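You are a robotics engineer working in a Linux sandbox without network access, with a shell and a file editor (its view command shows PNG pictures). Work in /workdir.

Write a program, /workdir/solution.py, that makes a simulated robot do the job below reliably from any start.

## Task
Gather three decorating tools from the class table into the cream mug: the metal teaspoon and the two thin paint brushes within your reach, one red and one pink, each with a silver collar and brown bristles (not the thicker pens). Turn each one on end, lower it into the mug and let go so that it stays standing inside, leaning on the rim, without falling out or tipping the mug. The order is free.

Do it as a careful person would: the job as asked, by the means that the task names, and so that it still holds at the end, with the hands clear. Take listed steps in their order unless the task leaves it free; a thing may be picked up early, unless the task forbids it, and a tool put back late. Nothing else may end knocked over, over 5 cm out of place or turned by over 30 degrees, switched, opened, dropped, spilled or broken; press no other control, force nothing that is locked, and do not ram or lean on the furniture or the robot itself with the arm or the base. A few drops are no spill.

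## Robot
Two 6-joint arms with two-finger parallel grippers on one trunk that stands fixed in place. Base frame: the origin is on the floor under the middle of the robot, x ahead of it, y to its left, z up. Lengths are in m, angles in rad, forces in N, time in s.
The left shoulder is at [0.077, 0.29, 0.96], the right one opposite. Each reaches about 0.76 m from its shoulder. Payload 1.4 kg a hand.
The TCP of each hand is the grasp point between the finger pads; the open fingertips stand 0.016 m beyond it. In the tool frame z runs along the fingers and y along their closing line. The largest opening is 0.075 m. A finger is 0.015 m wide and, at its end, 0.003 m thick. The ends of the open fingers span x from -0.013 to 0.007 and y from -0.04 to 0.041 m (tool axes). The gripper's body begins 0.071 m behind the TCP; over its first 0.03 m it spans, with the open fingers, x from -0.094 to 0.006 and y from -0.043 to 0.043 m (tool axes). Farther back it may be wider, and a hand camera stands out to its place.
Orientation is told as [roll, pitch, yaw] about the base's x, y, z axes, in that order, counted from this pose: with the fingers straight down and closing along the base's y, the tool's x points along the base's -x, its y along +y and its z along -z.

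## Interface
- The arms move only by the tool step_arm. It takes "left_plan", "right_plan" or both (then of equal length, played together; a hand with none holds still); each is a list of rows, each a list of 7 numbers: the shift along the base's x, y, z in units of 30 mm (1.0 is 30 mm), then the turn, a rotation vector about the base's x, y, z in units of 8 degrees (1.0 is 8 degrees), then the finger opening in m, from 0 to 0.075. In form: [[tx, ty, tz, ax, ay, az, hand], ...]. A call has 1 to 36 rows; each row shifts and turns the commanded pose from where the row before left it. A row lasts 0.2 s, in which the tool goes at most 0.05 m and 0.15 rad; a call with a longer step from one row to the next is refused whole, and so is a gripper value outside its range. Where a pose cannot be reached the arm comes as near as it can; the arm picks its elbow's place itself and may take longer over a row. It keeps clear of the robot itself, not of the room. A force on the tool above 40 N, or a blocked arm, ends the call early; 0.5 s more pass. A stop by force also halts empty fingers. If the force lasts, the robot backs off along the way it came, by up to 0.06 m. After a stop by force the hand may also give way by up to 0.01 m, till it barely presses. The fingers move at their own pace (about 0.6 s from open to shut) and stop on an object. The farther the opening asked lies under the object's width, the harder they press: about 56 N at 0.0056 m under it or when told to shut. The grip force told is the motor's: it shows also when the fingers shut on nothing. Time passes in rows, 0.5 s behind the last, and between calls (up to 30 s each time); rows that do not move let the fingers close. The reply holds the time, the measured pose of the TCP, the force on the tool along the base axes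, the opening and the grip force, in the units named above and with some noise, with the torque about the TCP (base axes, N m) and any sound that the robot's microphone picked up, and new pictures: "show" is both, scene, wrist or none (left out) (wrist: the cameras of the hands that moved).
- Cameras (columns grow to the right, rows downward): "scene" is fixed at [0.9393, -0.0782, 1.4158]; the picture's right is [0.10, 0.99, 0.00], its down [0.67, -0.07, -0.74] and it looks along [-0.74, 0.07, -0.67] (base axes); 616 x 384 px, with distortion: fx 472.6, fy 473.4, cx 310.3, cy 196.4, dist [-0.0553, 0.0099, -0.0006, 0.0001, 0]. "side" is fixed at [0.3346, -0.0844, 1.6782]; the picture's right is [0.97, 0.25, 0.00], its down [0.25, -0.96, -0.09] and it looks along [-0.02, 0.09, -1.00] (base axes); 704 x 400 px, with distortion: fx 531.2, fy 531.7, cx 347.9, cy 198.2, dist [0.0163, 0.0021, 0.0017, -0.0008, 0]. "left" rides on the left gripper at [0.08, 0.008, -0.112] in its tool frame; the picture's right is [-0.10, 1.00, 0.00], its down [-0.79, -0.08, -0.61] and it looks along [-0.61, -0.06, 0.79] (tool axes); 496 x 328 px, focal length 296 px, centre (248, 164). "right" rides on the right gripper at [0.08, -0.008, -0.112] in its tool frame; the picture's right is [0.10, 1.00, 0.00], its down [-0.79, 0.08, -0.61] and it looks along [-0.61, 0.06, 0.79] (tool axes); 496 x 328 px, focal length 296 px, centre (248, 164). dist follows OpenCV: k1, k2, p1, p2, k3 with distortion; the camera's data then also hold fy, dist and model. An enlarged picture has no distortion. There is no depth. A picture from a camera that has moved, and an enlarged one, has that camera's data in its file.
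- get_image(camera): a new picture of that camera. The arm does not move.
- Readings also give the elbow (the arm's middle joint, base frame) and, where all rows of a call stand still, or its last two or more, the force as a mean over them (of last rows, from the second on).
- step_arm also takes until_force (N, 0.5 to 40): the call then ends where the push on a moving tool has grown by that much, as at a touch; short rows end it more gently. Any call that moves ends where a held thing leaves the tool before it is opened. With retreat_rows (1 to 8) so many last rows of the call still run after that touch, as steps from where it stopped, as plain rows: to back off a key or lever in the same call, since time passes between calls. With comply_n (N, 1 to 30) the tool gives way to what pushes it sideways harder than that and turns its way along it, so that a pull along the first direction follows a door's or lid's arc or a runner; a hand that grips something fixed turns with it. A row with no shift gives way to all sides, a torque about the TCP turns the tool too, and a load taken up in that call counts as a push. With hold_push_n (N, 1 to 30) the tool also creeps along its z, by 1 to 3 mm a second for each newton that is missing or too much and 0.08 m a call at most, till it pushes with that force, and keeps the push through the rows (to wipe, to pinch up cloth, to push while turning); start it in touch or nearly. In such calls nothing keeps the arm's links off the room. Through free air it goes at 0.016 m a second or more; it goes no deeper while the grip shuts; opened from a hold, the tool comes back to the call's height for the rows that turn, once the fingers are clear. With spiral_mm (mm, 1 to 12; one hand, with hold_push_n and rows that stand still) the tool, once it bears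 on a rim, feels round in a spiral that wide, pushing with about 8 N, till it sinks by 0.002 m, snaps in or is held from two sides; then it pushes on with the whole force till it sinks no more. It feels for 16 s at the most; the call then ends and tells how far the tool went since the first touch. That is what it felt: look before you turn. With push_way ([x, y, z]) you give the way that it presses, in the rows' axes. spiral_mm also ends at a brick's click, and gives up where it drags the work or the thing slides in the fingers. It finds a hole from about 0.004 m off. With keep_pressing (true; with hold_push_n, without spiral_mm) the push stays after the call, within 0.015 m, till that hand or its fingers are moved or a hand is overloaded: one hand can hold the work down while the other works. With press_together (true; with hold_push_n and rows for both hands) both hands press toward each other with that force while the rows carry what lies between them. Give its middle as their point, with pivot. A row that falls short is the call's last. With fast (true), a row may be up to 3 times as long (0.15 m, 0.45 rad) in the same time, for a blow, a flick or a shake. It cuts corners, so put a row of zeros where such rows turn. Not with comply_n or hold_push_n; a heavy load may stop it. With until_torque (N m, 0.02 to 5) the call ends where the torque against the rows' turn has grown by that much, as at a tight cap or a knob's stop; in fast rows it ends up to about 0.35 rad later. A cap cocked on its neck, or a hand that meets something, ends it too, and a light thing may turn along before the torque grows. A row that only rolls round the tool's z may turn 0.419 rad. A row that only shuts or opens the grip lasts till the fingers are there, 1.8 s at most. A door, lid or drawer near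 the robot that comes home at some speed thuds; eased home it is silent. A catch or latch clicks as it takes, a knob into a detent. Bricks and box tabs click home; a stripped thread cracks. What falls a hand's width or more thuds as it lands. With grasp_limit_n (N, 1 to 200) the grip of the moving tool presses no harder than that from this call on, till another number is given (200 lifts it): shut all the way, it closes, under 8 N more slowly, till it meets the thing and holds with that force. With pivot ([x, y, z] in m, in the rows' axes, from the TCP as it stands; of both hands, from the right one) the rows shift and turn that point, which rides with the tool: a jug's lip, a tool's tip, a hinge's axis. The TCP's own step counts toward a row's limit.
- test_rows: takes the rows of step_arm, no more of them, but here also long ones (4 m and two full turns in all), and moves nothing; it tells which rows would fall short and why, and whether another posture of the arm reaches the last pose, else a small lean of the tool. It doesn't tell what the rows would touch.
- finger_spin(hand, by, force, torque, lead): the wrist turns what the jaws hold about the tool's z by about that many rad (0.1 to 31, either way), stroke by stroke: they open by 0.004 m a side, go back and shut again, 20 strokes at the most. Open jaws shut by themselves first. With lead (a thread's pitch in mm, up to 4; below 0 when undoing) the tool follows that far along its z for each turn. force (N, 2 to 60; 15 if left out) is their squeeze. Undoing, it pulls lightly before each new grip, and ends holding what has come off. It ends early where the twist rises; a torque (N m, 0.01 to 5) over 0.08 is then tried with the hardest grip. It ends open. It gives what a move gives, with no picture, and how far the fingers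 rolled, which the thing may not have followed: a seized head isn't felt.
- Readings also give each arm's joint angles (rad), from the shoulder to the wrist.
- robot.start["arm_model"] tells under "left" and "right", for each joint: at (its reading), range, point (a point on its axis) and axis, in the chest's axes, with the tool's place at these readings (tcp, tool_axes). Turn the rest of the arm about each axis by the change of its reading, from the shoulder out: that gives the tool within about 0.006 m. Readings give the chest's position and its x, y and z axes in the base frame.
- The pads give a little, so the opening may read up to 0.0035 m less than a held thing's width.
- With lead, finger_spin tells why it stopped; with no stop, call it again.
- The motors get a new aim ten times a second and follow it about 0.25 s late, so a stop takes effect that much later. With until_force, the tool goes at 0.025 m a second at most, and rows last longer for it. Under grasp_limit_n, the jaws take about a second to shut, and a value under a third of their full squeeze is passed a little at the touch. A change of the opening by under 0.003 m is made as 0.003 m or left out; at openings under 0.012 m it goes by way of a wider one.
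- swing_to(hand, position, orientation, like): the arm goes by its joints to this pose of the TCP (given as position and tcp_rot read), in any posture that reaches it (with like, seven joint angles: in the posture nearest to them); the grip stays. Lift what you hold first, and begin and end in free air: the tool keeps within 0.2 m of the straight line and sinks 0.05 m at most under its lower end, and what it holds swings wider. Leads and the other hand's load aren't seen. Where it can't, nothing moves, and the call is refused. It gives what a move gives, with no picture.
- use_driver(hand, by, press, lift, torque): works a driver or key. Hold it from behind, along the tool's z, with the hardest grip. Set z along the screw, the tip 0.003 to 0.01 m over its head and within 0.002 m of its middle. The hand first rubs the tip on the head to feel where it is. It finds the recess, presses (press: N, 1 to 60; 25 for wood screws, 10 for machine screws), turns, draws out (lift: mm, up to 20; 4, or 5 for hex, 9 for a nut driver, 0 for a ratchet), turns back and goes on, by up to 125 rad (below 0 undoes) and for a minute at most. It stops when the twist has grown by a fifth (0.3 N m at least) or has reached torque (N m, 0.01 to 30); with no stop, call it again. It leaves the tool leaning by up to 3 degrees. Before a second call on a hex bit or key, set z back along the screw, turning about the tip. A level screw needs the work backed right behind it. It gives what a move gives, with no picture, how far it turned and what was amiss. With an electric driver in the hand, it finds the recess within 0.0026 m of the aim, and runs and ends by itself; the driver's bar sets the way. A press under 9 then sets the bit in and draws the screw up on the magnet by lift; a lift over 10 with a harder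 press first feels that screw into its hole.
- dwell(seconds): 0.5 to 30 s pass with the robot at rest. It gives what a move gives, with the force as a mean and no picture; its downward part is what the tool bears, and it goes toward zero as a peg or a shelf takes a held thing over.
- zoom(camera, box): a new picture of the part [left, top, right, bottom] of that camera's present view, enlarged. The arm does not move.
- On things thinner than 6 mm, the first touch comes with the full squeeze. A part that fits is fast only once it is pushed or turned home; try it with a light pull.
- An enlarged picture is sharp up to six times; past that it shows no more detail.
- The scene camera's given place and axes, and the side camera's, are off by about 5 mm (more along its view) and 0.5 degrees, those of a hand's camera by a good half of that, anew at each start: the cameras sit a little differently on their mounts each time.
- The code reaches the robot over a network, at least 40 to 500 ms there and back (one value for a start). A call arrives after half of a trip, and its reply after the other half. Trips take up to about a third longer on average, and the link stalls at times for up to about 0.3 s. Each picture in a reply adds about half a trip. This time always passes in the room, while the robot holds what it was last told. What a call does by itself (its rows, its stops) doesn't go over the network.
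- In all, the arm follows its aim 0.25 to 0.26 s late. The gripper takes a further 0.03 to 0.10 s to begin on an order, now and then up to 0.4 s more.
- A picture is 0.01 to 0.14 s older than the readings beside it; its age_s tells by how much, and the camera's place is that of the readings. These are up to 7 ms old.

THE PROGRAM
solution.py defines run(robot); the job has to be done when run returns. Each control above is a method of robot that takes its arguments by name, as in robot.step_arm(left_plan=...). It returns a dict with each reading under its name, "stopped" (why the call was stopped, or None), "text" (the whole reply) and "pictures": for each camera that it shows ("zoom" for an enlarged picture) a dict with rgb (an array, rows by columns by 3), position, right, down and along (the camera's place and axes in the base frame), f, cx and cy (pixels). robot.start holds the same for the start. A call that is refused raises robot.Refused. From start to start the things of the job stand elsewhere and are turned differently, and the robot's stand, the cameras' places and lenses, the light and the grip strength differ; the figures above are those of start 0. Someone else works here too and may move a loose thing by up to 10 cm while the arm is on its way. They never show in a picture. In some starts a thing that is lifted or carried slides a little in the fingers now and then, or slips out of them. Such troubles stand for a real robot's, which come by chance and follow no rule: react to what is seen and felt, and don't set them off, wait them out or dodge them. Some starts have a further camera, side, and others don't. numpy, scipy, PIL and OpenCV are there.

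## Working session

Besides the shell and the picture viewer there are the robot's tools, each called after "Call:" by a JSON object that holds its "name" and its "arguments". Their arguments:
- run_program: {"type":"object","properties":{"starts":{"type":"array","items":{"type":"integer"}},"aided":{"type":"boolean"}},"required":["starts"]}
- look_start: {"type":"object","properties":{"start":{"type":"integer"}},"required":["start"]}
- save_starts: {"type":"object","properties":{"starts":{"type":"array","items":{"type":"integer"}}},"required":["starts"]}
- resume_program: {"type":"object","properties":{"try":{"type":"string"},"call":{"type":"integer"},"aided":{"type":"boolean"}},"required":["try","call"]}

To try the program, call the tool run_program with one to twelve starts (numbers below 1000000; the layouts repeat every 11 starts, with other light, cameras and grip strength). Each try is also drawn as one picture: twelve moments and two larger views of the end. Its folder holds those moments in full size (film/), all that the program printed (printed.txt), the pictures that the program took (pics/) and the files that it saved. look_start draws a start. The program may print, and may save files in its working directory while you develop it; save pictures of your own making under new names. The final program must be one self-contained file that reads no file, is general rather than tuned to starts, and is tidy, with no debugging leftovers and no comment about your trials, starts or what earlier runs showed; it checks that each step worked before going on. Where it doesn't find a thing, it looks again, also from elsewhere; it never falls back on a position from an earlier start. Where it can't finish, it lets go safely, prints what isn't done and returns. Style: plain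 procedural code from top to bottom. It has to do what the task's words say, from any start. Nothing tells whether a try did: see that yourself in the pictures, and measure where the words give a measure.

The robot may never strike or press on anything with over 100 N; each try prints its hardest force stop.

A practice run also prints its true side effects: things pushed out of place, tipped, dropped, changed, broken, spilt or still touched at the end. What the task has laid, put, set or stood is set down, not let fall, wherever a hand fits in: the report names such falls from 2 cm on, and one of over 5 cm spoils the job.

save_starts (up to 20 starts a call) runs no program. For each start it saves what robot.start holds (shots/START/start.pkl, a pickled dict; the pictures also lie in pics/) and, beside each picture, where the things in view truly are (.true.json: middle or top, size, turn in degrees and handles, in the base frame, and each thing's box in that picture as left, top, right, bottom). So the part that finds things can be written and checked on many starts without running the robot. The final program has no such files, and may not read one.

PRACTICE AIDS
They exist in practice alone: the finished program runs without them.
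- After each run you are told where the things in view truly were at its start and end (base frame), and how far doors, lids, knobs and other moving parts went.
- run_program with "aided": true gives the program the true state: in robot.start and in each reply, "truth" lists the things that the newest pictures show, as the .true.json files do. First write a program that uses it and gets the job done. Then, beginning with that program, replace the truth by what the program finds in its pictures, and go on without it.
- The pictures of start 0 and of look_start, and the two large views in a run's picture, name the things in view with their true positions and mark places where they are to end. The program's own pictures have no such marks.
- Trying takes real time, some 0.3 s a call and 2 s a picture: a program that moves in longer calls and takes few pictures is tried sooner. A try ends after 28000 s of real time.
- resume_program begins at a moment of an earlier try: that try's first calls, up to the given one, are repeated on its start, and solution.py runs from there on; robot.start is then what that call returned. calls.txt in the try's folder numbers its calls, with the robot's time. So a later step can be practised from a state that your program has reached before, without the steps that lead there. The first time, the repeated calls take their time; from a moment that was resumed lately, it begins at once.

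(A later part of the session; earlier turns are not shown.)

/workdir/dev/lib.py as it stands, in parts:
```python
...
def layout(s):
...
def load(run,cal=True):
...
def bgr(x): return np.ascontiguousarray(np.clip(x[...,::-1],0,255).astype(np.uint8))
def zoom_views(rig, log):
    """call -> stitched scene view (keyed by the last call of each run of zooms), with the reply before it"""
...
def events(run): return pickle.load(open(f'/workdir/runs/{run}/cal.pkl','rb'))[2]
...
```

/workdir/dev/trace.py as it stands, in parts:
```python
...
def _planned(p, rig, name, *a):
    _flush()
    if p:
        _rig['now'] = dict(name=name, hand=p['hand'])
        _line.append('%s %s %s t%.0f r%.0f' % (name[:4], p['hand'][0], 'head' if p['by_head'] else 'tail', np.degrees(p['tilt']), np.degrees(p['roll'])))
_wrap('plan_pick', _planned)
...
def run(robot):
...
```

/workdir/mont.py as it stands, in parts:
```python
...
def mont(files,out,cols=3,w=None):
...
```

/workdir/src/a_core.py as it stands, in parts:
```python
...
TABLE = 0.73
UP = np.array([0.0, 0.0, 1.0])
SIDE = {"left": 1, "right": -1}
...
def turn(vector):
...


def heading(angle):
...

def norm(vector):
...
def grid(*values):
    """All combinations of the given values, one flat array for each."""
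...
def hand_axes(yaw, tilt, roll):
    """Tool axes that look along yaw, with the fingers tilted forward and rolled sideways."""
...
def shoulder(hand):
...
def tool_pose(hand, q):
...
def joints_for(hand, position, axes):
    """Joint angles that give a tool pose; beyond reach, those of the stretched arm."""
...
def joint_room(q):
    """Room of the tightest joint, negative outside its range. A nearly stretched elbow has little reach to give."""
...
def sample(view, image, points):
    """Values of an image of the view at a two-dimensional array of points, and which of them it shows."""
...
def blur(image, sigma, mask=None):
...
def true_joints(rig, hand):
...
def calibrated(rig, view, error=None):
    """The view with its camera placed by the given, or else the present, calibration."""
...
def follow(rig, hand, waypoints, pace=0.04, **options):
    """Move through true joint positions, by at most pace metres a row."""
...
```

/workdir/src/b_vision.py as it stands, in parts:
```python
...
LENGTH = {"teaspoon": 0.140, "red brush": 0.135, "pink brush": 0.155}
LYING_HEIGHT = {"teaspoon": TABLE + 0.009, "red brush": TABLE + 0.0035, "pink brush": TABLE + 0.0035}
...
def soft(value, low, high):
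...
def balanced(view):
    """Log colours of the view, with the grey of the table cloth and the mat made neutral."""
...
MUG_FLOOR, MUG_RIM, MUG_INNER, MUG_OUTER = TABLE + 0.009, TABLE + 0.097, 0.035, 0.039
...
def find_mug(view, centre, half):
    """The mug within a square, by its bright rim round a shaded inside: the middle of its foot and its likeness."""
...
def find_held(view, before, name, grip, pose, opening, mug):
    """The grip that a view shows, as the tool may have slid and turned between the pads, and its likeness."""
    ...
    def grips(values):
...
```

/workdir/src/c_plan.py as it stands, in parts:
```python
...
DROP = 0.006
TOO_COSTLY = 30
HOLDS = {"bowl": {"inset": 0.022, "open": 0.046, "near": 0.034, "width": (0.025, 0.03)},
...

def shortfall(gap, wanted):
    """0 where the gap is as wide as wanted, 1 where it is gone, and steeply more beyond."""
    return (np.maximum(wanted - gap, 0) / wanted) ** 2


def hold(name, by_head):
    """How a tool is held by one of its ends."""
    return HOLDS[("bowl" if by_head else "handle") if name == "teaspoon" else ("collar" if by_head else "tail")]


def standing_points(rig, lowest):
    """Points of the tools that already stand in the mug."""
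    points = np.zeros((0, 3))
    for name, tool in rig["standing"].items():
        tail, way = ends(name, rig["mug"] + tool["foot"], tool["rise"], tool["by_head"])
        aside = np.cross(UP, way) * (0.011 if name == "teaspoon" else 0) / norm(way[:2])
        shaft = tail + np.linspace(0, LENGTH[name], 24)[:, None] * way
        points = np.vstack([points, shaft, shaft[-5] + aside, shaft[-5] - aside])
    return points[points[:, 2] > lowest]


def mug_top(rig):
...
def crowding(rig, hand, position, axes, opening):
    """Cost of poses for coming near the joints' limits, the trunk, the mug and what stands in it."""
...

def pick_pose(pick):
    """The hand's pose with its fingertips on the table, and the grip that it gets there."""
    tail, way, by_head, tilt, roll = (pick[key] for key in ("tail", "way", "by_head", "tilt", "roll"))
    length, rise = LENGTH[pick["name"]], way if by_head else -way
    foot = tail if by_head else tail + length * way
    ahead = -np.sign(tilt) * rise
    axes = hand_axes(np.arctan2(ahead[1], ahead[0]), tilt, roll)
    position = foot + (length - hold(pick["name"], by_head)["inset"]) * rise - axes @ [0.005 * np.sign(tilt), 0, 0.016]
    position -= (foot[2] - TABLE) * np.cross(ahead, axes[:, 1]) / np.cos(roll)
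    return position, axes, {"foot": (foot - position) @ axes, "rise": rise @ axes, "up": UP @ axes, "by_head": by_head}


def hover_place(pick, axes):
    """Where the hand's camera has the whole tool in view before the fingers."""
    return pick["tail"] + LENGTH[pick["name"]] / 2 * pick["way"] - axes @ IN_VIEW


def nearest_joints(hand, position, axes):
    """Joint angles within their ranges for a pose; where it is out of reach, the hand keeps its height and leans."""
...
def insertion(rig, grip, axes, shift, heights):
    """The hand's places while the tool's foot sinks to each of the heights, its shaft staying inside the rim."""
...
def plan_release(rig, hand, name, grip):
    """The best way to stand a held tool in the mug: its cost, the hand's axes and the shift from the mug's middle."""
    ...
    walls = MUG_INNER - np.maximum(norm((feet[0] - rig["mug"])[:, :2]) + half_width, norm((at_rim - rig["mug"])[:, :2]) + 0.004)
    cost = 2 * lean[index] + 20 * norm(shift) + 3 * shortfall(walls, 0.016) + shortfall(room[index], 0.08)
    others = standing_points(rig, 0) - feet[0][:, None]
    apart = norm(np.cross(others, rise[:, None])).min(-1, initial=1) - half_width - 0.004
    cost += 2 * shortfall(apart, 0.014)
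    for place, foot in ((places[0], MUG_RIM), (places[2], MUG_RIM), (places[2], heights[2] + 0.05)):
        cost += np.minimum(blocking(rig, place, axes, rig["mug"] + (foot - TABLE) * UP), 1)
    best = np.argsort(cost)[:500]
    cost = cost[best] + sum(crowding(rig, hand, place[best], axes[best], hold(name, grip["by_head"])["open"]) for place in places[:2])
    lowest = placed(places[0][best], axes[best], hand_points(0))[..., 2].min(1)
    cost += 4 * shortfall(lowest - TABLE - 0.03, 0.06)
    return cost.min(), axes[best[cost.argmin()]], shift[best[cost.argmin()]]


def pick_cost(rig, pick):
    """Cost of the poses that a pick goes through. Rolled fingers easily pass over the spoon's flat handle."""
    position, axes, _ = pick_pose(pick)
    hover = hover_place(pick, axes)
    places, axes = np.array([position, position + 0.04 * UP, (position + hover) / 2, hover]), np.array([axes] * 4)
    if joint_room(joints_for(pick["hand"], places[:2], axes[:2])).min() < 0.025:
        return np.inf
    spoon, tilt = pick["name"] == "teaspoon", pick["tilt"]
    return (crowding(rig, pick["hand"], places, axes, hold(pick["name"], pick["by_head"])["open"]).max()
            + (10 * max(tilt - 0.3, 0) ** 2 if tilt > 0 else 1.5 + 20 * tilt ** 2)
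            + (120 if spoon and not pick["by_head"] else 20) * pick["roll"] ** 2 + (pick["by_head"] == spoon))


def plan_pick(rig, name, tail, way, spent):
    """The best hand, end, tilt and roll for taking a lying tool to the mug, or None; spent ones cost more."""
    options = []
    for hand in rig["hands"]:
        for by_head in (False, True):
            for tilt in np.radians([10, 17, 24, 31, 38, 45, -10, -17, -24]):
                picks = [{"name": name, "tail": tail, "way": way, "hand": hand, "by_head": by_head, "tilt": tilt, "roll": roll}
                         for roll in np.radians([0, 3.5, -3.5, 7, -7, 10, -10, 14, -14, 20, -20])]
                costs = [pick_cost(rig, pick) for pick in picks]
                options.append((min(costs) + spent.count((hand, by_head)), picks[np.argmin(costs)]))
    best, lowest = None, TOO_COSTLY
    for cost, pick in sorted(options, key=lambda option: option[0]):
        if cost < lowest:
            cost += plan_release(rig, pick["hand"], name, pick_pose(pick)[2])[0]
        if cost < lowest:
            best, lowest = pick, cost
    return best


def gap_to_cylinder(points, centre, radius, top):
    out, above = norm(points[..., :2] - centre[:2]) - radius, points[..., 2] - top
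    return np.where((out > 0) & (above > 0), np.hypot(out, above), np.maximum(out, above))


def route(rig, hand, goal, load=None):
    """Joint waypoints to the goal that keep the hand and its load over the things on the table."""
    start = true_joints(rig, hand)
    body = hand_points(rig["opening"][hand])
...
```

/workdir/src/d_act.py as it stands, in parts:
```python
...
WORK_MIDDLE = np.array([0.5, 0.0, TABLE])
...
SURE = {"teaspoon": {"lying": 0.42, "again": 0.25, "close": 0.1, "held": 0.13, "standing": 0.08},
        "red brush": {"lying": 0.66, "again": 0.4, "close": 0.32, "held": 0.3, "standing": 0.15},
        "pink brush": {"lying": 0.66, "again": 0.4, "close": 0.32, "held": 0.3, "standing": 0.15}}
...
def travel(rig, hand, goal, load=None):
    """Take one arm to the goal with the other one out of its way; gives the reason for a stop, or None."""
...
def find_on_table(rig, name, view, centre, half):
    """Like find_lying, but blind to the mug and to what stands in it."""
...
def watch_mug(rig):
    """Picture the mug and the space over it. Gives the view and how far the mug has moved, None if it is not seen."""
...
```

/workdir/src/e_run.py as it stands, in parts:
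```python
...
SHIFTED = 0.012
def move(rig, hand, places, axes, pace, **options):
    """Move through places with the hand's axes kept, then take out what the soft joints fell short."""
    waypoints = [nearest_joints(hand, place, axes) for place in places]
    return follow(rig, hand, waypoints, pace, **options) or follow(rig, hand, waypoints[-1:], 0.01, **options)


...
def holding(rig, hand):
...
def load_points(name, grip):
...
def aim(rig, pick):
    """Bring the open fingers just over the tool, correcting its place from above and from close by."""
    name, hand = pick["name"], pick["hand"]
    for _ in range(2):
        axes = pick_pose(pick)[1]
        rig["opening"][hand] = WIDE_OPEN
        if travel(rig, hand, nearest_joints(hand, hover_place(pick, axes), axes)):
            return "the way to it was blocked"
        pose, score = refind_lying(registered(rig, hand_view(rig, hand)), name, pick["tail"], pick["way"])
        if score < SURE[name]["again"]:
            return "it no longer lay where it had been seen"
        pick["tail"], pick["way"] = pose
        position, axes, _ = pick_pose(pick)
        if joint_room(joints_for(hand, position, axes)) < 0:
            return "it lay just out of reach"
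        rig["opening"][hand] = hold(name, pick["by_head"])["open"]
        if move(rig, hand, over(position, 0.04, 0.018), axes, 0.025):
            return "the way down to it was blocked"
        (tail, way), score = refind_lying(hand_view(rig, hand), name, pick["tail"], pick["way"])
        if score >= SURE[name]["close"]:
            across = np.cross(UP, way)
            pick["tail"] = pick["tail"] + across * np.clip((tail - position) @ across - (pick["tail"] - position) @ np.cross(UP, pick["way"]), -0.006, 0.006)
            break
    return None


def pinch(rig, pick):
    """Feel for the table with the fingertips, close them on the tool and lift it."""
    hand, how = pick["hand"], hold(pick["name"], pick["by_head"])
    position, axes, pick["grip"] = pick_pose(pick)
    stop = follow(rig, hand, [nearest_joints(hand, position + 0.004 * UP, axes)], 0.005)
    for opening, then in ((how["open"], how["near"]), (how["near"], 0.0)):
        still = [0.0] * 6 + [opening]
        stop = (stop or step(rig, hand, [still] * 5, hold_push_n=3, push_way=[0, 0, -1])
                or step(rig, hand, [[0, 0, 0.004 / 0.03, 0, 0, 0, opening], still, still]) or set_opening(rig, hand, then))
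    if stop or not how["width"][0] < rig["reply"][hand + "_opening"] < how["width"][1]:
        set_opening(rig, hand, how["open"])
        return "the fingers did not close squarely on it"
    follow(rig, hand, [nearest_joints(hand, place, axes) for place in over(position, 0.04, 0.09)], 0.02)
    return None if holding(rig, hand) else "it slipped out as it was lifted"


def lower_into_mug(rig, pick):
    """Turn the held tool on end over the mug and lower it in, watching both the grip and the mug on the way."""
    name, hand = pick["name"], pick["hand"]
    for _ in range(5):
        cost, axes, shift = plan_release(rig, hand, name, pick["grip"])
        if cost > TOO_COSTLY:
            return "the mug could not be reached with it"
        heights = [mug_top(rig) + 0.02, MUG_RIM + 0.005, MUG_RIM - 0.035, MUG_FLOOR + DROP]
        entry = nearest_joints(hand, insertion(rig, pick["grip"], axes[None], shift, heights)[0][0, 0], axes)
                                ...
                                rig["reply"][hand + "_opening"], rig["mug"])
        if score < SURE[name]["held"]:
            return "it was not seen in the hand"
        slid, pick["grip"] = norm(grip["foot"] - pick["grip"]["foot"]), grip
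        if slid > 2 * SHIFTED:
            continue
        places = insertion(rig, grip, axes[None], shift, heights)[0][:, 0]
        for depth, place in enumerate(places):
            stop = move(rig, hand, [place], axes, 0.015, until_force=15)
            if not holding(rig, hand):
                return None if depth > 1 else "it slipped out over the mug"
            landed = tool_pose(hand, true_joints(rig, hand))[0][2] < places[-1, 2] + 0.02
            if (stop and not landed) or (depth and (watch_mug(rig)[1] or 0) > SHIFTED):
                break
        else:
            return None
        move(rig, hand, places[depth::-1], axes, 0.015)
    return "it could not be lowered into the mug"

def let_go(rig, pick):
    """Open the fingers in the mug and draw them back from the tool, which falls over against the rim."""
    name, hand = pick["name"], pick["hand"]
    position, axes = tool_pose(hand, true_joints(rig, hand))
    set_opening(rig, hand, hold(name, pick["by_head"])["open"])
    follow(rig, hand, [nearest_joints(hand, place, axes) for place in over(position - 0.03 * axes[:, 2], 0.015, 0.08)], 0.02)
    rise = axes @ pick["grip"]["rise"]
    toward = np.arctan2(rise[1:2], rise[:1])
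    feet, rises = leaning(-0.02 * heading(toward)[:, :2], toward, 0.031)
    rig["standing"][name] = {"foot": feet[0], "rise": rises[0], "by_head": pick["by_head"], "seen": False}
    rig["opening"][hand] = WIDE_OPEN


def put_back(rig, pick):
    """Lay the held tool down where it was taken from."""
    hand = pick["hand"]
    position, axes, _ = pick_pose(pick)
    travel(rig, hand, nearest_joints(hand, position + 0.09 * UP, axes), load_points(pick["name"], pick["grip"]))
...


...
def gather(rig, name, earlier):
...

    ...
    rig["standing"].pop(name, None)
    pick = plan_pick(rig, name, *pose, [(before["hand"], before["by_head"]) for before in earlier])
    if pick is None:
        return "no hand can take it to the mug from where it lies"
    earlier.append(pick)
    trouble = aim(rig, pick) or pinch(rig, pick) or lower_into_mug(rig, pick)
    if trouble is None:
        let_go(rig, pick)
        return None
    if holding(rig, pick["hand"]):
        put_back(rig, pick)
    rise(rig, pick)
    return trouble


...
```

View /workdir/v/m.png

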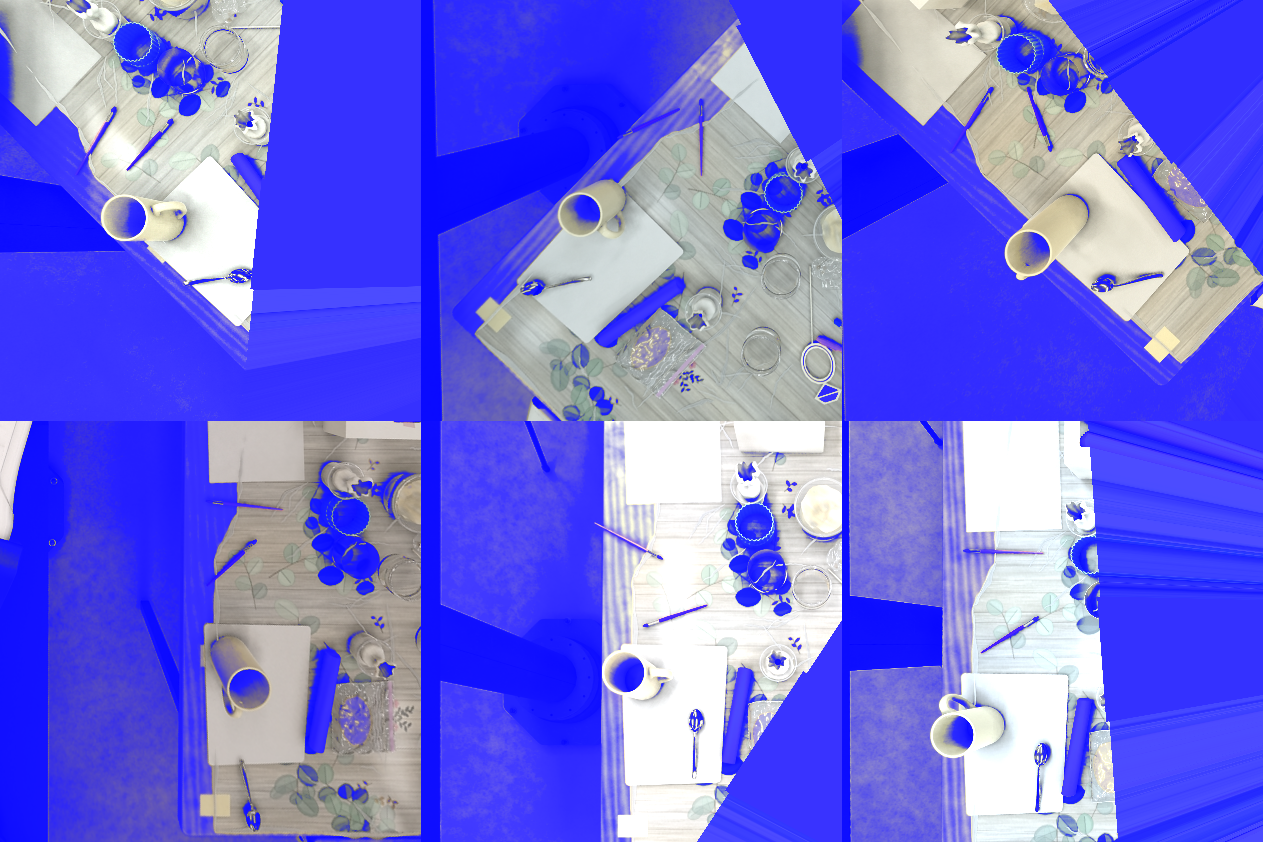

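```bash
cd /workdir && python3 - <<'E'
def sub(path,old,new):
    s=open(path).read();assert s.count(old)==1,(path,old,s.count(old));open(path,'w').write(s.replace(old,new))
def between(path,a,b,new):
    s=open(path).read();i=s.index(a);j=s.index(b,i) if b else len(s);open(path,'w').write(s[:i]+new+s[j:])
A,Bv,C,D,E='src/a_core.py','src/b_vision.py','src/c_plan.py','src/d_act.py','src/e_run.py'
between(C,'TOO_COSTLY = 30','def shortfall','''AWKWARD, TOO_COSTLY = 8, 30

# Where a tool may be pinched: the distance from its tail (from its head if negative), the fingers'
# openings on the way down and just before they close, the widths that a good grip reads, and how far
# the hand may be rolled before its higher finger passes over the tool.
HOLDS = {"handle": {"at": 0.028, "open": 0.024, "near": 0.013, "widths": (0.0055, 0.0095), "roll": 7},
         "bowl": {"at": -0.022, "open": 0.046, "near": 0.034, "widths": (0.024, 0.03), "roll": 10},
         "neck": {"at": 0.075, "open": 0.024, "near": 0.013, "widths": (0.001, 0.007), "roll": 35},
         "tail": {"at": 0.018, "open": 0.024, "near": 0.013, "widths": (0.0015, 0.0075), "roll": 14},
         "collar": {"at": -0.022, "open": 0.024, "near": 0.013, "widths": (0.002, 0.0075), "roll": 20},
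         "belly": {"at": -0.045, "open": 0.024, "near": 0.013, "widths": (0.002, 0.0085), "roll": 27}}


''')
between(C,'def hold(name','def standing_points','''def holds_of(name):
    """The holds by the tail, by the head and by the middle."""
    return ("handle", "bowl", "neck") if name == "teaspoon" else ("tail", "collar", "belly")


''')
between(C,'def pick_pose','def hover_place','''def pick_pose(pick):
    """The hand's pose with its fingertips on the table, and the grip that it gets there."""
    tail, way, by_head, tilt, roll = (pick[key] for key in ("tail", "way", "by_head", "tilt", "roll"))
    length, hold = LENGTH[pick["name"]], HOLDS[pick["hold"]]
    foot, rise = (tail, way) if by_head else (tail + length * way, -way)
    ahead = -np.sign(tilt) * rise
    axes = hand_axes(np.arctan2(ahead[1], ahead[0]), tilt, roll)
    position = tail + hold["at"] % length * way - axes @ [0.005 * np.sign(tilt), 0, 0.016]
    position -= (tail[2] - TABLE) * np.cross(ahead, axes[:, 1]) / np.cos(roll)
    return position, axes, {"foot": (foot - position) @ axes, "rise": rise @ axes, "up": UP @ axes,
                            "by_head": by_head, "open": hold["open"]}


''')
sub(C,'hold(name, grip["by_head"])["open"]','grip["open"]')
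between(C,'def pick_cost','def gap_to_cylinder','''def pick_cost(rig, pick):
    """Cost of a pick for the poses that it goes through and for how securely it grips."""
    position, axes, grip = pick_pose(pick)
    hover = hover_place(pick, axes)
    places, axes = np.array([position, position + 0.04 * UP, (position + hover) / 2, hover]), np.array([axes] * 4)
    if joint_room(joints_for(pick["hand"], places[:2], axes[:2])).min() < 0.025:
        return np.inf
    tilt, rolled = pick["tilt"], np.degrees(pick["roll"]) / HOLDS[pick["hold"]]["roll"]
    return (crowding(rig, pick["hand"], places, axes, grip["open"]).max() + 2.5 * rolled ** 2
            + (10 * max(tilt - 0.3, 0) ** 2 if tilt > 0 else 1.5 + 20 * tilt ** 2) + (pick["hold"] in ("bowl", "tail")))


def pick_options(rig, name, tail, way, holds, spent):
    """Picks with each hand, hold and tilt at their best roll, with their costs, cheapest first; spent ones cost more."""
    options = []
    for hand in rig["hands"]:
        for by_head, hold in zip((False, True), holds):
            for tilt in np.radians([10, 17, 24, 31, 38, 45, -10, -17, -24]):
                picks = [{"name": name, "tail": tail, "way": way, "hand": hand, "hold": hold, "by_head": by_head, "tilt": tilt, "roll": roll}
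                         for roll in np.radians(HOLDS[hold]["roll"]) * np.linspace(-1, 1, 11)]
                costs = [pick_cost(rig, pick) for pick in picks]
                options.append((min(costs) + 2 * spent.count((hand, hold)), picks[np.argmin(costs)]))
    return sorted(options, key=lambda option: option[0])


def free_places(rig, name, tail, way):
    """Tails and ways near a lying tool where the table is bare."""
    view, length = calibrated(rig, rig["survey"]), LENGTH[name]
    colours = balanced(view)
    busy = np.maximum(soft(colours.min(2), -0.35, -0.6), soft(colours[..., 0] - colours[..., 2], 0.15, 0.3))
    x, y, angle = grid(np.linspace(-0.15, 0.15, 11), np.linspace(-0.15, 0.15, 11), np.radians(np.arange(-90, 91, 18)))
    ways = heading(np.arctan2(way[1], way[0]) + angle)
    tails = tail + length / 2 * (way - ways) + np.c_[x, y, 0 * x]
    along, aside = grid(np.linspace(-0.015, length + 0.015, 18), np.linspace(-0.02, 0.02, 7))
    points = tails[:, None] + along[:, None] * ways[:, None] + aside[:, None] * np.cross(UP, ways)[:, None]
    values, seen = sample(view, busy, points)
    own = norm(points - tail - np.clip((points - tail) @ way, 0, length)[..., None] * way) < 0.018
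    blocked = np.where(own, 0, np.where(seen, values, 1)).mean(1) > 0.04
    blocked |= norm((points - rig["mug"])[..., :2]).min(1) < MUG_OUTER + 0.02
    return tails[~blocked], ways[~blocked]


def plan_shift(rig, name, tail, way, spent):
    """A pick by the middle that lays the tool down where it is easier to take, with the cost of both picks."""
    holds = holds_of(name)
    first_cost, first = pick_options(rig, name, tail, way, 2 * holds[2:], spent)[0]
    seconds = [dict(first, hand=hand, hold=hold, by_head=by_head, tilt=0.54, roll=0.0)
               for hand in rig["hands"] for by_head, hold in zip((False, True), holds)]
    releases = [plan_release(rig, second["hand"], name, pick_pose(second)[2])[0] for second in seconds]
    best, lowest = None, np.inf
    for new_tail, new_way in zip(*free_places(rig, name, tail, way)):
        laid = {"tail": new_tail, "way": new_way}
        cost = first_cost + pick_cost(rig, dict(first, **laid)) / 2 + 5 * norm(new_tail - tail + LENGTH[name] / 2 * (new_way - way))
        if cost < lowest:
            cost += min(pick_cost(rig, dict(second, **laid)) + release for second, release in zip(seconds, releases))
        if cost < lowest:
            best, lowest = dict(first, laid=laid), cost
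    return lowest, best


def plan_pick(rig, name, tail, way, spent):
    """The best pick for taking a lying tool to the mug, or else for laying it down nearer; None if there is none."""
    best, lowest = None, TOO_COSTLY
    for cost, pick in pick_options(rig, name, tail, way, holds_of(name)[:2], spent):
        if cost < lowest:
            cost += plan_release(rig, pick["hand"], name, pick_pose(pick)[2])[0]
        if cost < lowest:
            best, lowest = pick, cost
    if lowest > AWKWARD:
        cost, pick = plan_shift(rig, name, tail, way, spent)
        if cost + 3 < lowest:
            return pick
    return best


''')
s=open(E).read()
s=s.replace('hold(name, pick["by_head"])["open"]','HOLDS[pick["hold"]]["open"]').replace('hold(pick["name"], pick["by_head"])','HOLDS[pick["hold"]]').replace('how["width"]','how["widths"]').replace('how[','hold[').replace('hand, how =','hand, hold =')
open(E,'w').write(s)
sub(E,'''    return follow(rig, hand, waypoints, pace, **options) or follow(rig, hand, waypoints[-1:], 0.01, **options)''','''    return follow(rig, hand, waypoints, pace, **options) or follow(rig, hand, waypoints[-1:], 0.01)''')
sub(E,'''            stop = move(rig, hand, [place], axes, 0.015, until_force=15)
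''','''            stop = move(rig, hand, [place], axes, 0.015, **({"until_force": 18} if depth else {}))
''')
sub(E,'''[(before["hand"], before["by_head"]) for before in earlier]''','''[(before["hand"], before["hold"]) for before in earlier]''')
sub(E,'''    trouble = aim(rig, pick) or pinch(rig, pick) or lower_into_mug(rig, pick)
    if trouble is None:
        let_go(rig, pick)
        return None
''','''    trouble = aim(rig, pick) or pinch(rig, pick)
    if trouble is None and "laid" in pick:
        pick.update(pick["laid"])
        trouble = "it had to be laid down nearer first"
    trouble = trouble or lower_into_mug(rig, pick)
    if trouble is None:
        let_go(rig, pick)
        return None
''')
sub(E,'''    """Lay the held tool down where it was taken from."""''','''    """Lay the held tool down at the pick's place."""''')
sub('dev/trace.py',"""'head' if p['by_head'] else 'tail'""","p['hold']")
E
cat > t27.py <<'E'
exec(open('dev/lib.py').read())
from multiprocessing import Pool
cv2.setNumThreads(1)
K={'teaspoon':'spoon','red brush':'red','pink brush':'pink'}
MAT={0:(.537,-.066,45),1:(.537,-.066,45),4:(.537,-.066,45),8:(.537,-.066,45),5:(.607,-.065,45),2:(.429,-.113,-45),3:(.583,-.076,0),6:(.483,-.176,0),7:(.583,-.126,0),9:(.583,-.176,0),10:(.433,-.226,0)}
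def mat(s,p): x,y,a=MAT[s];return (p-[x,y,0])@turn(np.radians(a)*UP)
def job(s):
    rig=load('006_start%d'%s)[0];out=[];rng=np.random.default_rng(s)
    L=layout(s);rig['mug']=np.r_[L['mug'][0][:2],TABLE]
    for name,k in K.items():
      n=0
      while n<N:
        c,u,ln=L[k];c=c+rng.uniform(0.06,0.1)*heading(np.array(rng.uniform(0,6.3)))*(n>0);u=turn(UP*rng.uniform(-SP,SP)*(n>0))@u
        tail=np.r_[(c-u*ln/2)[:2],LYING_HEIGHT[name]];pts=tail+np.linspace(0,ln,8)[:,None]*u;m=mat(s,pts)
        if n and(m[:,0].mean()<-0.1 or m[:,0].max()>0.11+0.02*(k!='spoon') or m[:,1].min()<-0.29 or norm((pts-rig['mug'])[:,:2]).min()<0.05): continue
        n+=1;t=time.time();p=plan_pick(rig,name,tail,u,[]);t=time.time()-t;r=min(norm((c-shoulder(h))[:2]) for h in SIDE);dm=norm((pts-rig['mug'])[:,:2]).min()
        tag=f'L{s} {k} r{r:.2f} mug{dm:.3f}'
        if p is None: out.append(('none',tag,t));continue
        if 'laid' in p:
            q=plan_pick(rig,name,p['laid']['tail'],p['laid']['way'],[])
            out.append(('shift' if q and 'laid' not in q else 'shift-bad',tag+f" roll{np.degrees(p['roll']):.0f} c{pick_cost(rig,p):.1f} to{mat(s,p['laid']['tail']+ln/2*p['laid']['way'])[:2].round(2)}",t));continue
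        c1=pick_cost(rig,p);c2=plan_release(rig,p['hand'],name,pick_pose(p)[2])[0]
        out.append(('direct' if c1+c2<8 else 'costly',tag+f' {c1:.1f} {c2:.1f}',t))
    return out
N=int(sys.argv[1]);SP=float(sys.argv[2])
R=sum(Pool(2).map(job,range(11)),[])
import collections;print(collections.Counter(r[0] for r in R),'max t',max(r[2] for r in R))
for r in R:
    if r[0]!='direct': print(r[0],r[1])
E
python3 t27.py 9 0.4
```

```text
Counter({'direct': 272, 'shift': 19, 'costly': 3, 'none': 3}) max t 0.940805196762085
shift L0 spoon r0.45 mug0.067 roll21 c2.1 to[0.07 0.08]
costly L0 spoon r0.46 mug0.070 8.6 0.2
shift L0 spoon r0.55 mug0.060 roll21 c1.2 to[0.11 0.14]
shift L2 red r0.55 mug0.105 roll-27 c2.5 to[0.05 0.22]
shift L2 red r0.56 mug0.111 roll-16 c1.6 to[0.02 0.18]
shift L2 red r0.57 mug0.114 roll-11 c4.2 to[-0.03  0.22]
shift L2 red r0.56 mug0.124 roll-11 c0.4 to[-0.01  0.21]
none L2 pink r0.66 mug0.258
none L2 pink r0.68 mug0.255
none L2 pink r0.68 mug0.276
shift L2 pink r0.66 mug0.262 roll27 c2.9 to[0.02 0.28]
shift L3 spoon r0.54 mug0.079 roll7 c0.6 to[-0.03 -0.17]
shift L3 red r0.54 mug0.064 roll-22 c2.7 to[0.   0.26]
shift L3 red r0.55 mug0.057 roll-22 c4.6 to[0.01 0.27]
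shift L4 spoon r0.52 mug0.061 roll14 c2.5 to[0.05 0.02]
shift L5 spoon r0.68 mug0.152 roll28 c3.3 to[-0.03 -0.14]
costly L5 spoon r0.55 mug0.079 10.3 0.6
shift L6 spoon r0.33 mug0.081 roll21 c1.6 to[-0.  -0.1]
shift L7 spoon r0.59 mug0.247 roll-21 c0.9 to[ 0.01 -0.2 ]
shift L7 red r0.57 mug0.065 roll-16 c0.9 to[-0.    0.23]
shift L8 spoon r0.53 mug0.065 roll14 c1.2 to[0.07 0.05]
shift L9 spoon r0.57 mug0.123 roll14 c0.4 to[-0.02 -0.09]
shift L9 spoon r0.60 mug0.160 roll21 c0.9 to[-0.05 -0.17]
costly L9 red r0.55 mug0.057 11.1 0.2
shift L10 red r0.44 mug0.059 roll-16 c0.9 to[-0.01  0.28]
```

```bash
cd /workdir && python3 - <<'E'
def sub(path,old,new):
    s=open(path).read();assert s.count(old)==1,(path,old,s.count(old));open(path,'w').write(s.replace(old,new))
def between(path,a,b,new):
    s=open(path).read();i=s.index(a);j=s.index(b,i) if b else len(s);open(path,'w').write(s[:i]+new+s[j:])
A,Bv,C,D,E='src/a_core.py','src/b_vision.py','src/c_plan.py','src/d_act.py','src/e_run.py'
between(E,'def lower_into_mug','def let_go','''def watch_grip(rig, pick, view):
    """Correct the grip from a scene view of the held tool; gives how far its foot has slid."""
    name, hand = pick["name"], pick["hand"]
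    grip, score = find_held(view, rig["survey"], name, pick["grip"], tool_pose(hand, true_joints(rig, hand)),
                            rig["reply"][hand + "_opening"], rig["mug"])
    if score < SURE[name]["held"]:
        return 0.0
    slid, pick["grip"] = norm(grip["foot"] - pick["grip"]["foot"]), grip
    return slid


def lower_into_mug(rig, pick):
    """Turn the held tool on end over the mug and lower it in by stages, starting again if the mug or the grip shifts."""
    name, hand = pick["name"], pick["hand"]
    for _ in range(5):
        cost, axes, shift = plan_release(rig, hand, name, pick["grip"])
        if cost > TOO_COSTLY:
            return "the mug could not be reached with it"
        passed = []
        for height in (mug_top(rig) + 0.03, MUG_RIM + 0.01, MUG_RIM - 0.035, MUG_FLOOR + DROP):
            place = insertion(rig, pick["grip"], axes[None], shift, [height])[0][0, 0]
            if passed:
                stop = move(rig, hand, [place], axes, 0.015, until_force=18)
            else:
                stop = travel(rig, hand, nearest_joints(hand, place, axes), load_points(name, pick["grip"])) or move(rig, hand, [place], axes, 0.01)
            passed.append(place)
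            if not holding(rig, hand):
                return None if height < MUG_RIM else "it slipped out on the way to the mug"
            short = tool_pose(hand, true_joints(rig, hand))[0][2] - place[2]
            if stop and (short > 0.015 or len(passed) == 1):
                break
            view, moved = watch_mug(rig)
            if moved is None and len(passed) == 1 and not pick["unseen"]:
                pick["unseen"] = True
                return "the mug was not in sight"
            if (moved or 0) > SHIFTED or (height > MUG_RIM and watch_grip(rig, pick, view) > 2 * SHIFTED):
                break
        else:
            return None
        if len(passed) > 1:
            move(rig, hand, passed[-2::-1], axes, 0.015)
    return "it could not be lowered into the mug"


''')
sub(E,'''    earlier.append(pick)
''','''    pick["unseen"] = any(before["unseen"] for before in earlier)
    earlier.append(pick)
''')
E
python3 build.py dev/trace.py
```

```text
1369 lines
```

Call:
{"name": "run_program", "arguments": {"starts": [20,24,25,26,27,28], "aided": true}}

```text
start 20: the program ran to its end; ended at 275 s after 200 calls; force stops 0; side effects: none; picture: runs/012_start20/film.png
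truly, at the start (base frame, m): paint brush middle [0.492, 0.172, 0.733], turned -28.0 degrees; desk mug top [0.521, -0.108, 0.739], turned 3.0 degrees; paint brush middle [0.585, 0.023, 0.733], turned -161.0 degrees; teaspoon middle [0.627, -0.235, 0.739], turned 88.0 degrees; mug middle [0.539, -0.107, 0.779], turned 3.0 degrees; work mat middle [0.583, -0.176, 0.731], turned 0.0 degrees; white paper sheet middle [0.579, 0.378, 0.73], its own corners [[0.487, 0.248, 0.73], [0.677, 0.253, 0.73], [0.671, 0.508, 0.73], [0.481, 0.503, 0.73]], 100% lying open; wooden rolling pin middle [0.71, -0.179, 0.743], turned 80.0 degrees; wooden rolling pin middle [0.585, 0.584, 0.743], turned 4.0 degrees; mobile phone middle [0.556, 0.662, 0.734], turned 4.0 degrees
truly, at the end (base frame, m): paint brush middle [0.524, -0.096, 0.805], turned -67.0 degrees; desk mug top [0.524, -0.107, 0.739], turned 4.0 degrees; paint brush middle [0.533, -0.096, 0.797], turned 116.0 degrees; teaspoon middle [0.516, -0.098, 0.797], turned -90.0 degrees
truly, parts that move: plain cupcake box lid turns from 0 (shut) to 125 (open) degrees: 143.2 at the start, 143.2 to 143.2 on the way, 143.2 at the end; cupcake box lid turns from 0 (shut) to 125 (open) degrees: -0 at the start, -0 to -0 on the way, -0 at the end
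The teaspoon: it had to be laid down nearer first.
teas r neck t10 r14 h0.49 n0.52 o5.2 look look look
teas r handle t24 r-1 h0.33 n0.37 o6.7 m2 held0.35 d6 o6.7 m1 held0.24 d14 o6.7 m1 m0 T2:0.17
red  r collar t31 r-8 h0.85 n0.81 o3.7 m0 held0.93 d2 o3.7 m0 held0.94 d1 o3.7 m0 m0 T2:0.18 R2:0.39
The teaspoon and both brushes stand in the mug.
pink l tail t31 r0 h0.63 n0.64 o3.0 m1 held0.88 d7 o3.0 m1 held0.77 d1 o3.0 m1 m1 T2:0.15 R2:0.20 P2:0.22
cpu 61.2

start 24: the program ran to its end; ended at 274 s after 169 calls; force stops 0; side effects: none; picture: runs/012_start24/film.png
truly, at the start (base frame, m): paint brush middle [0.64, 0.14, 0.733], turned 89.0 degrees; desk mug top [0.448, 0.021, 0.739], turned -45.0 degrees; paint brush middle [0.535, 0.17, 0.733], turned -156.0 degrees; teaspoon middle [0.346, -0.149, 0.739], turned -173.0 degrees; mug middle [0.461, 0.009, 0.779], turned -45.0 degrees; work mat middle [0.429, -0.113, 0.731], turned -45.0 degrees; wooden rolling pin middle [0.517, -0.204, 0.743], turned 35.0 degrees; yellow fondant bag middle [0.55, -0.294, 0.74], turned -43.0 degrees
truly, at the end (base frame, m): paint brush middle [0.445, 0.039, 0.803], turned 72.0 degrees; desk mug top [0.449, 0.024, 0.739], turned -45.0 degrees; paint brush middle [0.455, 0.031, 0.795], turned 19.0 degrees; teaspoon middle [0.473, 0.014, 0.805], turned 164.0 degrees; plain cupcake box lid middle [0.376, -0.577, 0.862], turned to 143.2 degrees (shut 0.0, open 125.0); plain cupcake middle [0.349, -0.768, 0.763], turned 109.0 degrees; plain cupcake box middle [0.387, -0.727, 0.765], turned 2.0 degrees; plain cupcake middle [0.425, -0.687, 0.763], turned 32.0 degrees
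truly, parts that move: plain cupcake box lid turns from 0 (shut) to 125 (open) degrees: 143.2 at the start, 143.2 to 143.2 on the way, 143.2 at the end; cupcake box lid turns from 0 (shut) to 125 (open) degrees: -0 at the start, -0 to -0 on the way, -0 at the end
teas r handle t-10 r0 h0.68 n0.18 o7.4 m3 held0.30 d18 o7.4 m0 held0.29 d4 o7.4 m0 m1 T2:0.19
red  l collar t31 r0 h0.83 n0.71 o4.0 m1 held0.93 d7 o4.0 m1 held0.88 d2 o4.0 m1 m4 T2:0.14 R2:0.49
The teaspoon and both brushes stand in the mug.
pink l collar t24 r16 h0.81 n0.83 o3.6 m1 held0.94 d7 o3.6 m1 held0.93 d2 o3.6 m1 m1 T2:0.20 R2:0.37 P2:0.53
cpu 59.2

start 25: the program ran to its end; ended at 382 s after 242 calls; force stops 0; side effects: none; picture: runs/012_start25/film.png
truly, at the start (base frame, m): paint brush middle [0.515, 0.319, 0.733], turned 16.0 degrees; desk mug top [0.504, 0.002, 0.739], turned -91.0 degrees; paint brush middle [0.522, 0.15, 0.733], turned -166.0 degrees; teaspoon middle [0.581, -0.177, 0.739], turned -172.0 degrees; mug middle [0.504, -0.016, 0.779], turned -91.0 degrees; work mat middle [0.583, -0.076, 0.731], turned 0.0 degrees; white paper sheet middle [0.579, 0.478, 0.73], its own corners [[0.487, 0.348, 0.73], [0.677, 0.353, 0.73], [0.671, 0.608, 0.73], [0.481, 0.603, 0.73]], 100% lying open; wooden rolling pin middle [0.585, 0.684, 0.743], turned 4.0 degrees; mobile phone middle [0.556, 0.762, 0.734], turned 4.0 degrees; wooden rolling pin middle [0.71, -0.079, 0.743], turned 80.0 degrees
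truly, at the end (base frame, m): paint brush middle [0.518, 0.012, 0.803], turned -124.0 degrees; desk mug top [0.504, 0.004, 0.739], turned -91.0 degrees; paint brush middle [0.509, 0.011, 0.795], turned 53.0 degrees; teaspoon middle [0.503, 0.03, 0.805], turned 85.0 degrees
truly, parts that move: cupcake box lid turns from 0 (shut) to 125 (open) degrees: -0 at the start, -0 to -0 on the way, -0 at the end; plain cupcake box lid turns from 0 (shut) to 125 (open) degrees: 143.2 at the start, 143.2 to 143.2 on the way, 143.2 at the end
The teaspoon: the mug was not in sight.
teas r bowl t24 r0 h0.57 n0.46 o27.2 m?
teas r bowl t24 r0 h0.58 n0.51 o26.6 m? held0.34 d3 o26.6 m? held0.30 d5 o26.6 m? m? T2:0.33
The red brush: the mug was not in sight.
red  r collar t31 r4 h0.84 n0.78 o3.6 m?
The red brush: it no longer lay where it had been seen.
red  l collar t31 r0 h0.84 n0.08 h0.00
red  l collar t24 r-4 h0.83 n0.87 o3.9 m? held0.96 d6 o3.9 m? held0.93 d3 o3.9 m? m? T2:0.12 R2:0.52
The pink brush: the mug was not in sight.
pink l tail t10 r0 h0.80 n0.75 o3.1 m?
The teaspoon and both brushes stand in the mug.
pink l tail t17 r0 h0.72 n0.76 o2.8 m? held0.97 d4 o2.8 m? held0.88 d0 o2.8 m? m? T2:0.14 R2:0.23 P2:0.26
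cpu 73.8

start 26: the program ran to its end; ended at 299 s after 197 calls; force stops 0; side effects: none; picture: runs/012_start26/film.png
truly, at the start (base frame, m): paint brush middle [0.298, 0.215, 0.733], turned 13.0 degrees; desk mug top [0.427, -0.043, 0.739], turned 70.0 degrees; paint brush middle [0.372, 0.072, 0.733], turned 51.0 degrees; teaspoon middle [0.523, -0.142, 0.739], turned -66.0 degrees; mug middle [0.433, -0.026, 0.779], turned 70.0 degrees; work mat middle [0.537, -0.066, 0.731], turned 45.0 degrees; dusting pouch middle [0.335, 0.353, 0.78], turned 125.0 degrees; fluted pastry cutter middle [0.391, 0.312, 0.748], turned 45.0 degrees; large round pastry cutter middle [0.469, 0.266, 0.745], turned 45.0 degrees; cornflour pot middle [0.335, 0.353, 0.749], turned 45.0 degrees; white paper sheet middle [0.142, 0.323, 0.73], its own corners [[0.17, 0.166, 0.73], [0.3, 0.304, 0.73], [0.115, 0.48, 0.73], [-0.015, 0.342, 0.73]], 100% lying open; wooden rolling pin middle [0.629, 0.022, 0.743], turned 125.0 degrees; dusting pouch middle [0.617, 0.152, 0.774], turned 85.0 degrees; glass ramekin middle [0.557, 0.303, 0.749], turned 45.0 degrees; buttercream tub lid middle [0.467, 0.424, 0.772], turned 145.0 degrees; cornflour pot middle [0.617, 0.152, 0.749], turned 45.0 degrees
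truly, at the end (base frame, m): paint brush middle [0.426, -0.055, 0.803], turned -85.0 degrees; desk mug top [0.429, -0.042, 0.739], turned 71.0 degrees; paint brush middle [0.428, -0.058, 0.796], turned 150.0 degrees; teaspoon middle [0.449, -0.056, 0.805], turned -45.0 degrees; cupcake box lid middle [0.266, 0.518, 0.793], turned to -0.0 degrees (shut 0.0, open 125.0); plain cupcake middle [0.259, 0.574, 0.763], turned -145.0 degrees; plain cupcake middle [0.202, 0.519, 0.763], turned 138.0 degrees; cupcake box middle [0.258, 0.518, 0.765], turned 44.0 degrees; plain cupcake middle [0.314, 0.517, 0.763], turned 9.0 degrees; plain cupcake middle [0.257, 0.462, 0.763], turned -68.0 degrees; large mint fondant bag middle [0.011, 0.677, 0.74], turned 135.0 degrees; wooden rolling pin middle [0.001, 0.473, 0.743], turned 49.0 degrees; dusting pouch middle [0.335, 0.353, 0.78], turned 125.0 degrees; gel pen middle [0.463, 0.605, 0.735], turned 37.0 degrees
truly, parts that move: cupcake box lid turns from 0 (shut) to 125 (open) degrees: -0 at the start, -0 to -0 on the way, -0 at the end
teas r bowl t24 r-6 h0.47 n0.48 o27.3 m2 held0.12 d6 o27.3 m0 held0.12 d3 o27.3 m1 m1 T2:0.39
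The red brush: it no longer lay where it had been seen.
red  l collar t24 r-4 h0.87 n0.08 h0.00
The red brush: the mug was not in sight.
red  l tail t24 r-8 h0.76 n0.64 o2.8 m?
red  r tail t24 r-8 h0.80 n0.57 o2.8 m0 held0.87 d5 o2.8 m0 held0.78 d4 o2.8 m0 m0 T2:0.22 R2:0.56
The teaspoon and both brushes stand in the mug.
pink l collar t-10 r0 h0.78 n0.50 o4.2 m1 held0.66 d3 o4.2 m0 held0.54 d4 o4.2 m0 m2 T2:0.19 R2:0.43 P2:0.40
cpu 59.5

start 27: the program ran to its end; ended at 324 s after 181 calls; force stops 0; side effects: none; picture: runs/012_start27/film.png
truly, at the start (base frame, m): paint brush middle [0.339, 0.177, 0.733], turned 56.0 degrees; desk mug top [0.531, -0.014, 0.739], turned -118.0 degrees; paint brush middle [0.475, 0.175, 0.733], turned -70.0 degrees; teaspoon middle [0.646, -0.147, 0.739], turned -175.0 degrees; mug middle [0.523, -0.029, 0.779], turned -118.0 degrees; dusting pouch middle [0.406, 0.353, 0.78], turned 125.0 degrees; white paper sheet middle [0.213, 0.323, 0.73], its own corners [[0.24, 0.166, 0.73], [0.371, 0.304, 0.73], [0.186, 0.48, 0.73], [0.055, 0.342, 0.73]], 100% lying open; fluted pastry cutter middle [0.462, 0.312, 0.748], turned 45.0 degrees; cornflour pot middle [0.406, 0.353, 0.749], turned 45.0 degrees; work mat middle [0.608, -0.066, 0.731], turned 45.0 degrees; large round pastry cutter middle [0.54, 0.266, 0.745], turned 45.0 degrees; plain cupcake middle [0.328, 0.462, 0.763], turned -68.0 degrees; cupcake box lid middle [0.337, 0.518, 0.793], turned to -0.0 degrees (shut 0.0, open 125.0); buttercream tub lid middle [0.538, 0.424, 0.772], turned 145.0 degrees; wooden rolling pin middle [0.699, 0.022, 0.743], turned 125.0 degrees; plain cupcake middle [0.273, 0.519, 0.763], turned 138.0 degrees
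truly, at the end (base frame, m): paint brush middle [0.531, -0.001, 0.806], turned 51.0 degrees; desk mug top [0.532, -0.013, 0.739], turned -118.0 degrees; paint brush middle [0.537, -0.007, 0.794], turned -103.0 degrees; teaspoon middle [0.516, 0.005, 0.805], turned 133.0 degrees; cupcake box lid middle [0.337, 0.518, 0.793], turned to -0.0 degrees (shut 0.0, open 125.0); plain cupcake middle [0.273, 0.519, 0.763], turned 138.0 degrees; plain cupcake middle [0.33, 0.574, 0.763], turned -145.0 degrees; cupcake box middle [0.329, 0.518, 0.765], turned 44.0 degrees; plain cupcake middle [0.328, 0.462, 0.763], turned -68.0 degrees; large mint fondant bag middle [0.082, 0.677, 0.74], turned 135.0 degrees; plain cupcake middle [0.385, 0.517, 0.763], turned 9.0 degrees; wooden rolling pin middle [0.072, 0.473, 0.743], turned 49.0 degrees; mobile phone middle [-0.005, 0.508, 0.734], turned 49.0 degrees
truly, parts that move: cupcake box lid turns from 0 (shut) to 125 (open) degrees: -0 at the start, -0 to -0 on the way, -0 at the end
teas r bowl t24 r0 h0.66 n0.57 o27.3 m2 held0.26 d11 o27.3 m1 held0.17 d2 o27.3 m1 m1 T2:0.19
red  l tail t24 r0 h0.69 n0.71 o3.1 m2 held0.84 d10 o3.1 m1 held0.70 d6 o3.1 m1 m1 T2:0.12 R2:0.33
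The teaspoon and both brushes stand in the mug.
pink l collar t10 r-4 h0.81 n0.76 o3.9 m0 held0.72 d12 o3.9 m0 held0.73 d2 o3.9 m0 m1 T2:0.10 R2:0.27 P2:0.39
cpu 57.3

start 28: the program ran to its end; ended at 278 s after 166 calls; force stops 0; side effects: none; picture: runs/012_start28/film.png
truly, at the start (base frame, m): paint brush middle [0.47, 0.178, 0.733], turned 14.0 degrees; desk mug top [0.454, -0.161, 0.739], turned 146.0 degrees; paint brush middle [0.527, 0.034, 0.733], turned 40.0 degrees; teaspoon middle [0.454, -0.271, 0.739], turned 164.0 degrees; mug middle [0.439, -0.151, 0.779], turned 146.0 degrees; work mat middle [0.483, -0.176, 0.731], turned 0.0 degrees; white paper sheet middle [0.479, 0.378, 0.73], its own corners [[0.387, 0.248, 0.73], [0.577, 0.253, 0.73], [0.571, 0.508, 0.73], [0.381, 0.503, 0.73]], 100% lying open; wooden rolling pin middle [0.61, -0.179, 0.743], turned 80.0 degrees; dusting pouch middle [0.637, 0.263, 0.78], turned 80.0 degrees; fluted pastry cutter middle [0.647, 0.194, 0.748], turned 0.0 degrees; cornflour pot middle [0.637, 0.263, 0.749], turned 0.0 degrees; large round pastry cutter middle [0.67, 0.107, 0.745], turned 0.0 degrees
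truly, at the end (base frame, m): paint brush middle [0.448, -0.142, 0.802], turned -40.0 degrees; desk mug top [0.454, -0.158, 0.739], turned 147.0 degrees; paint brush middle [0.454, -0.168, 0.794], turned 131.0 degrees; teaspoon middle [0.469, -0.169, 0.801], turned 152.0 degrees
teas r handle t-10 r3 h0.68 n0.22 o7.4 m3 held0.19 d8 o7.4 m0 held0.17 d1 o7.4 m0 m4 T2:0.20
red  r tail t24 r0 h0.77 n0.78 o3.2 m1 held0.84 d3 o3.2 m0 held0.69 d2 o3.2 m0 m0 T2:0.19 R2:0.50
The teaspoon and both brushes stand in the mug.
pink r tail t24 r6 h0.76 n0.66 o2.8 m1 held0.83 d6 o2.8 m1 held0.80 d3 o2.8 m1 m1 T2:0.19 R2:0.51 P2:0.56
cpu 52.5
```

```bash
cd /workdir
python3 - <<'E'
exec(open('dev/lib.py').read())
out=[]
for run,tag,idx in(('012_start25','scene',[1]),('012_start25','watch',[0,1]),('012_start26','watch',[4,5]),('012_start20','scene',[2])):
    rig,views,log=load(run);Z=zoom_views(rig,log);E=[e for e in events(run) if e['tag']==tag]
    for i in idx:
        e=E[i];rig['error']=e['error'];v=calibrated(rig,Z[max(k for k in Z if k<=e['call'])]);m,s=find_mug(v,e['mug'],0.13)
        c=np.log(blur(v['rgb'],0.6)+10)-balanced(v)
        print(run,tag,i,s,m,e['mug'],'grey',np.exp(c[0,0])-10,v['rgb'].shape)
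        if run[-2:]=='20': rig['mug']=e['mug'];rig['standing']={};print(find_on_table(rig,'teaspoon',v,WORK_MIDDLE,0.55))
        im=bgr(v['rgb']);k=440/im.shape[1];im=cv2.resize(im,None,fx=k,fy=k,interpolation=cv2.INTER_AREA);o=np.zeros((400,440,3),np.uint8);o[:min(400,len(im))]=im[:400];out.append(o)
mont(out,'v/m.png',3)
E
```

```text
012_start25 scene 1 0.840672 [ 0.501 -0.002  0.73 ] [ 0.501 -0.002  0.73 ] grey [187.13  202.537 203.816] (659, 1536, 3)
012_start25 watch 0 0.0 None [ 0.501 -0.002  0.73 ] grey [157.33  161.838 130.122] (385, 616, 3)
012_start25 watch 1 0.0 None [0.502 0.002 0.73 ] grey [157.611 161.911 130.257] (385, 616, 3)
012_start26 watch 4 0.23174429 [ 0.432 -0.039  0.73 ] [ 0.431 -0.038  0.73 ] grey [146.419 154.172 135.789] (405, 617, 3)
012_start26 watch 5 0.8421736 [ 0.43  -0.037  0.73 ] [ 0.43  -0.037  0.73 ] grey [153.308 158.896 152.324] (404, 617, 3)
012_start20 scene 2 0.90775555 [ 0.523 -0.102  0.73 ] [ 0.523 -0.102  0.73 ] grey [205.559 205.957 195.923] (888, 1404, 3)
((array([ 0.673, -0.446,  0.739]), array([0.999, 0.047, 0.   ])), np.float64(0.30003410101080596))
```

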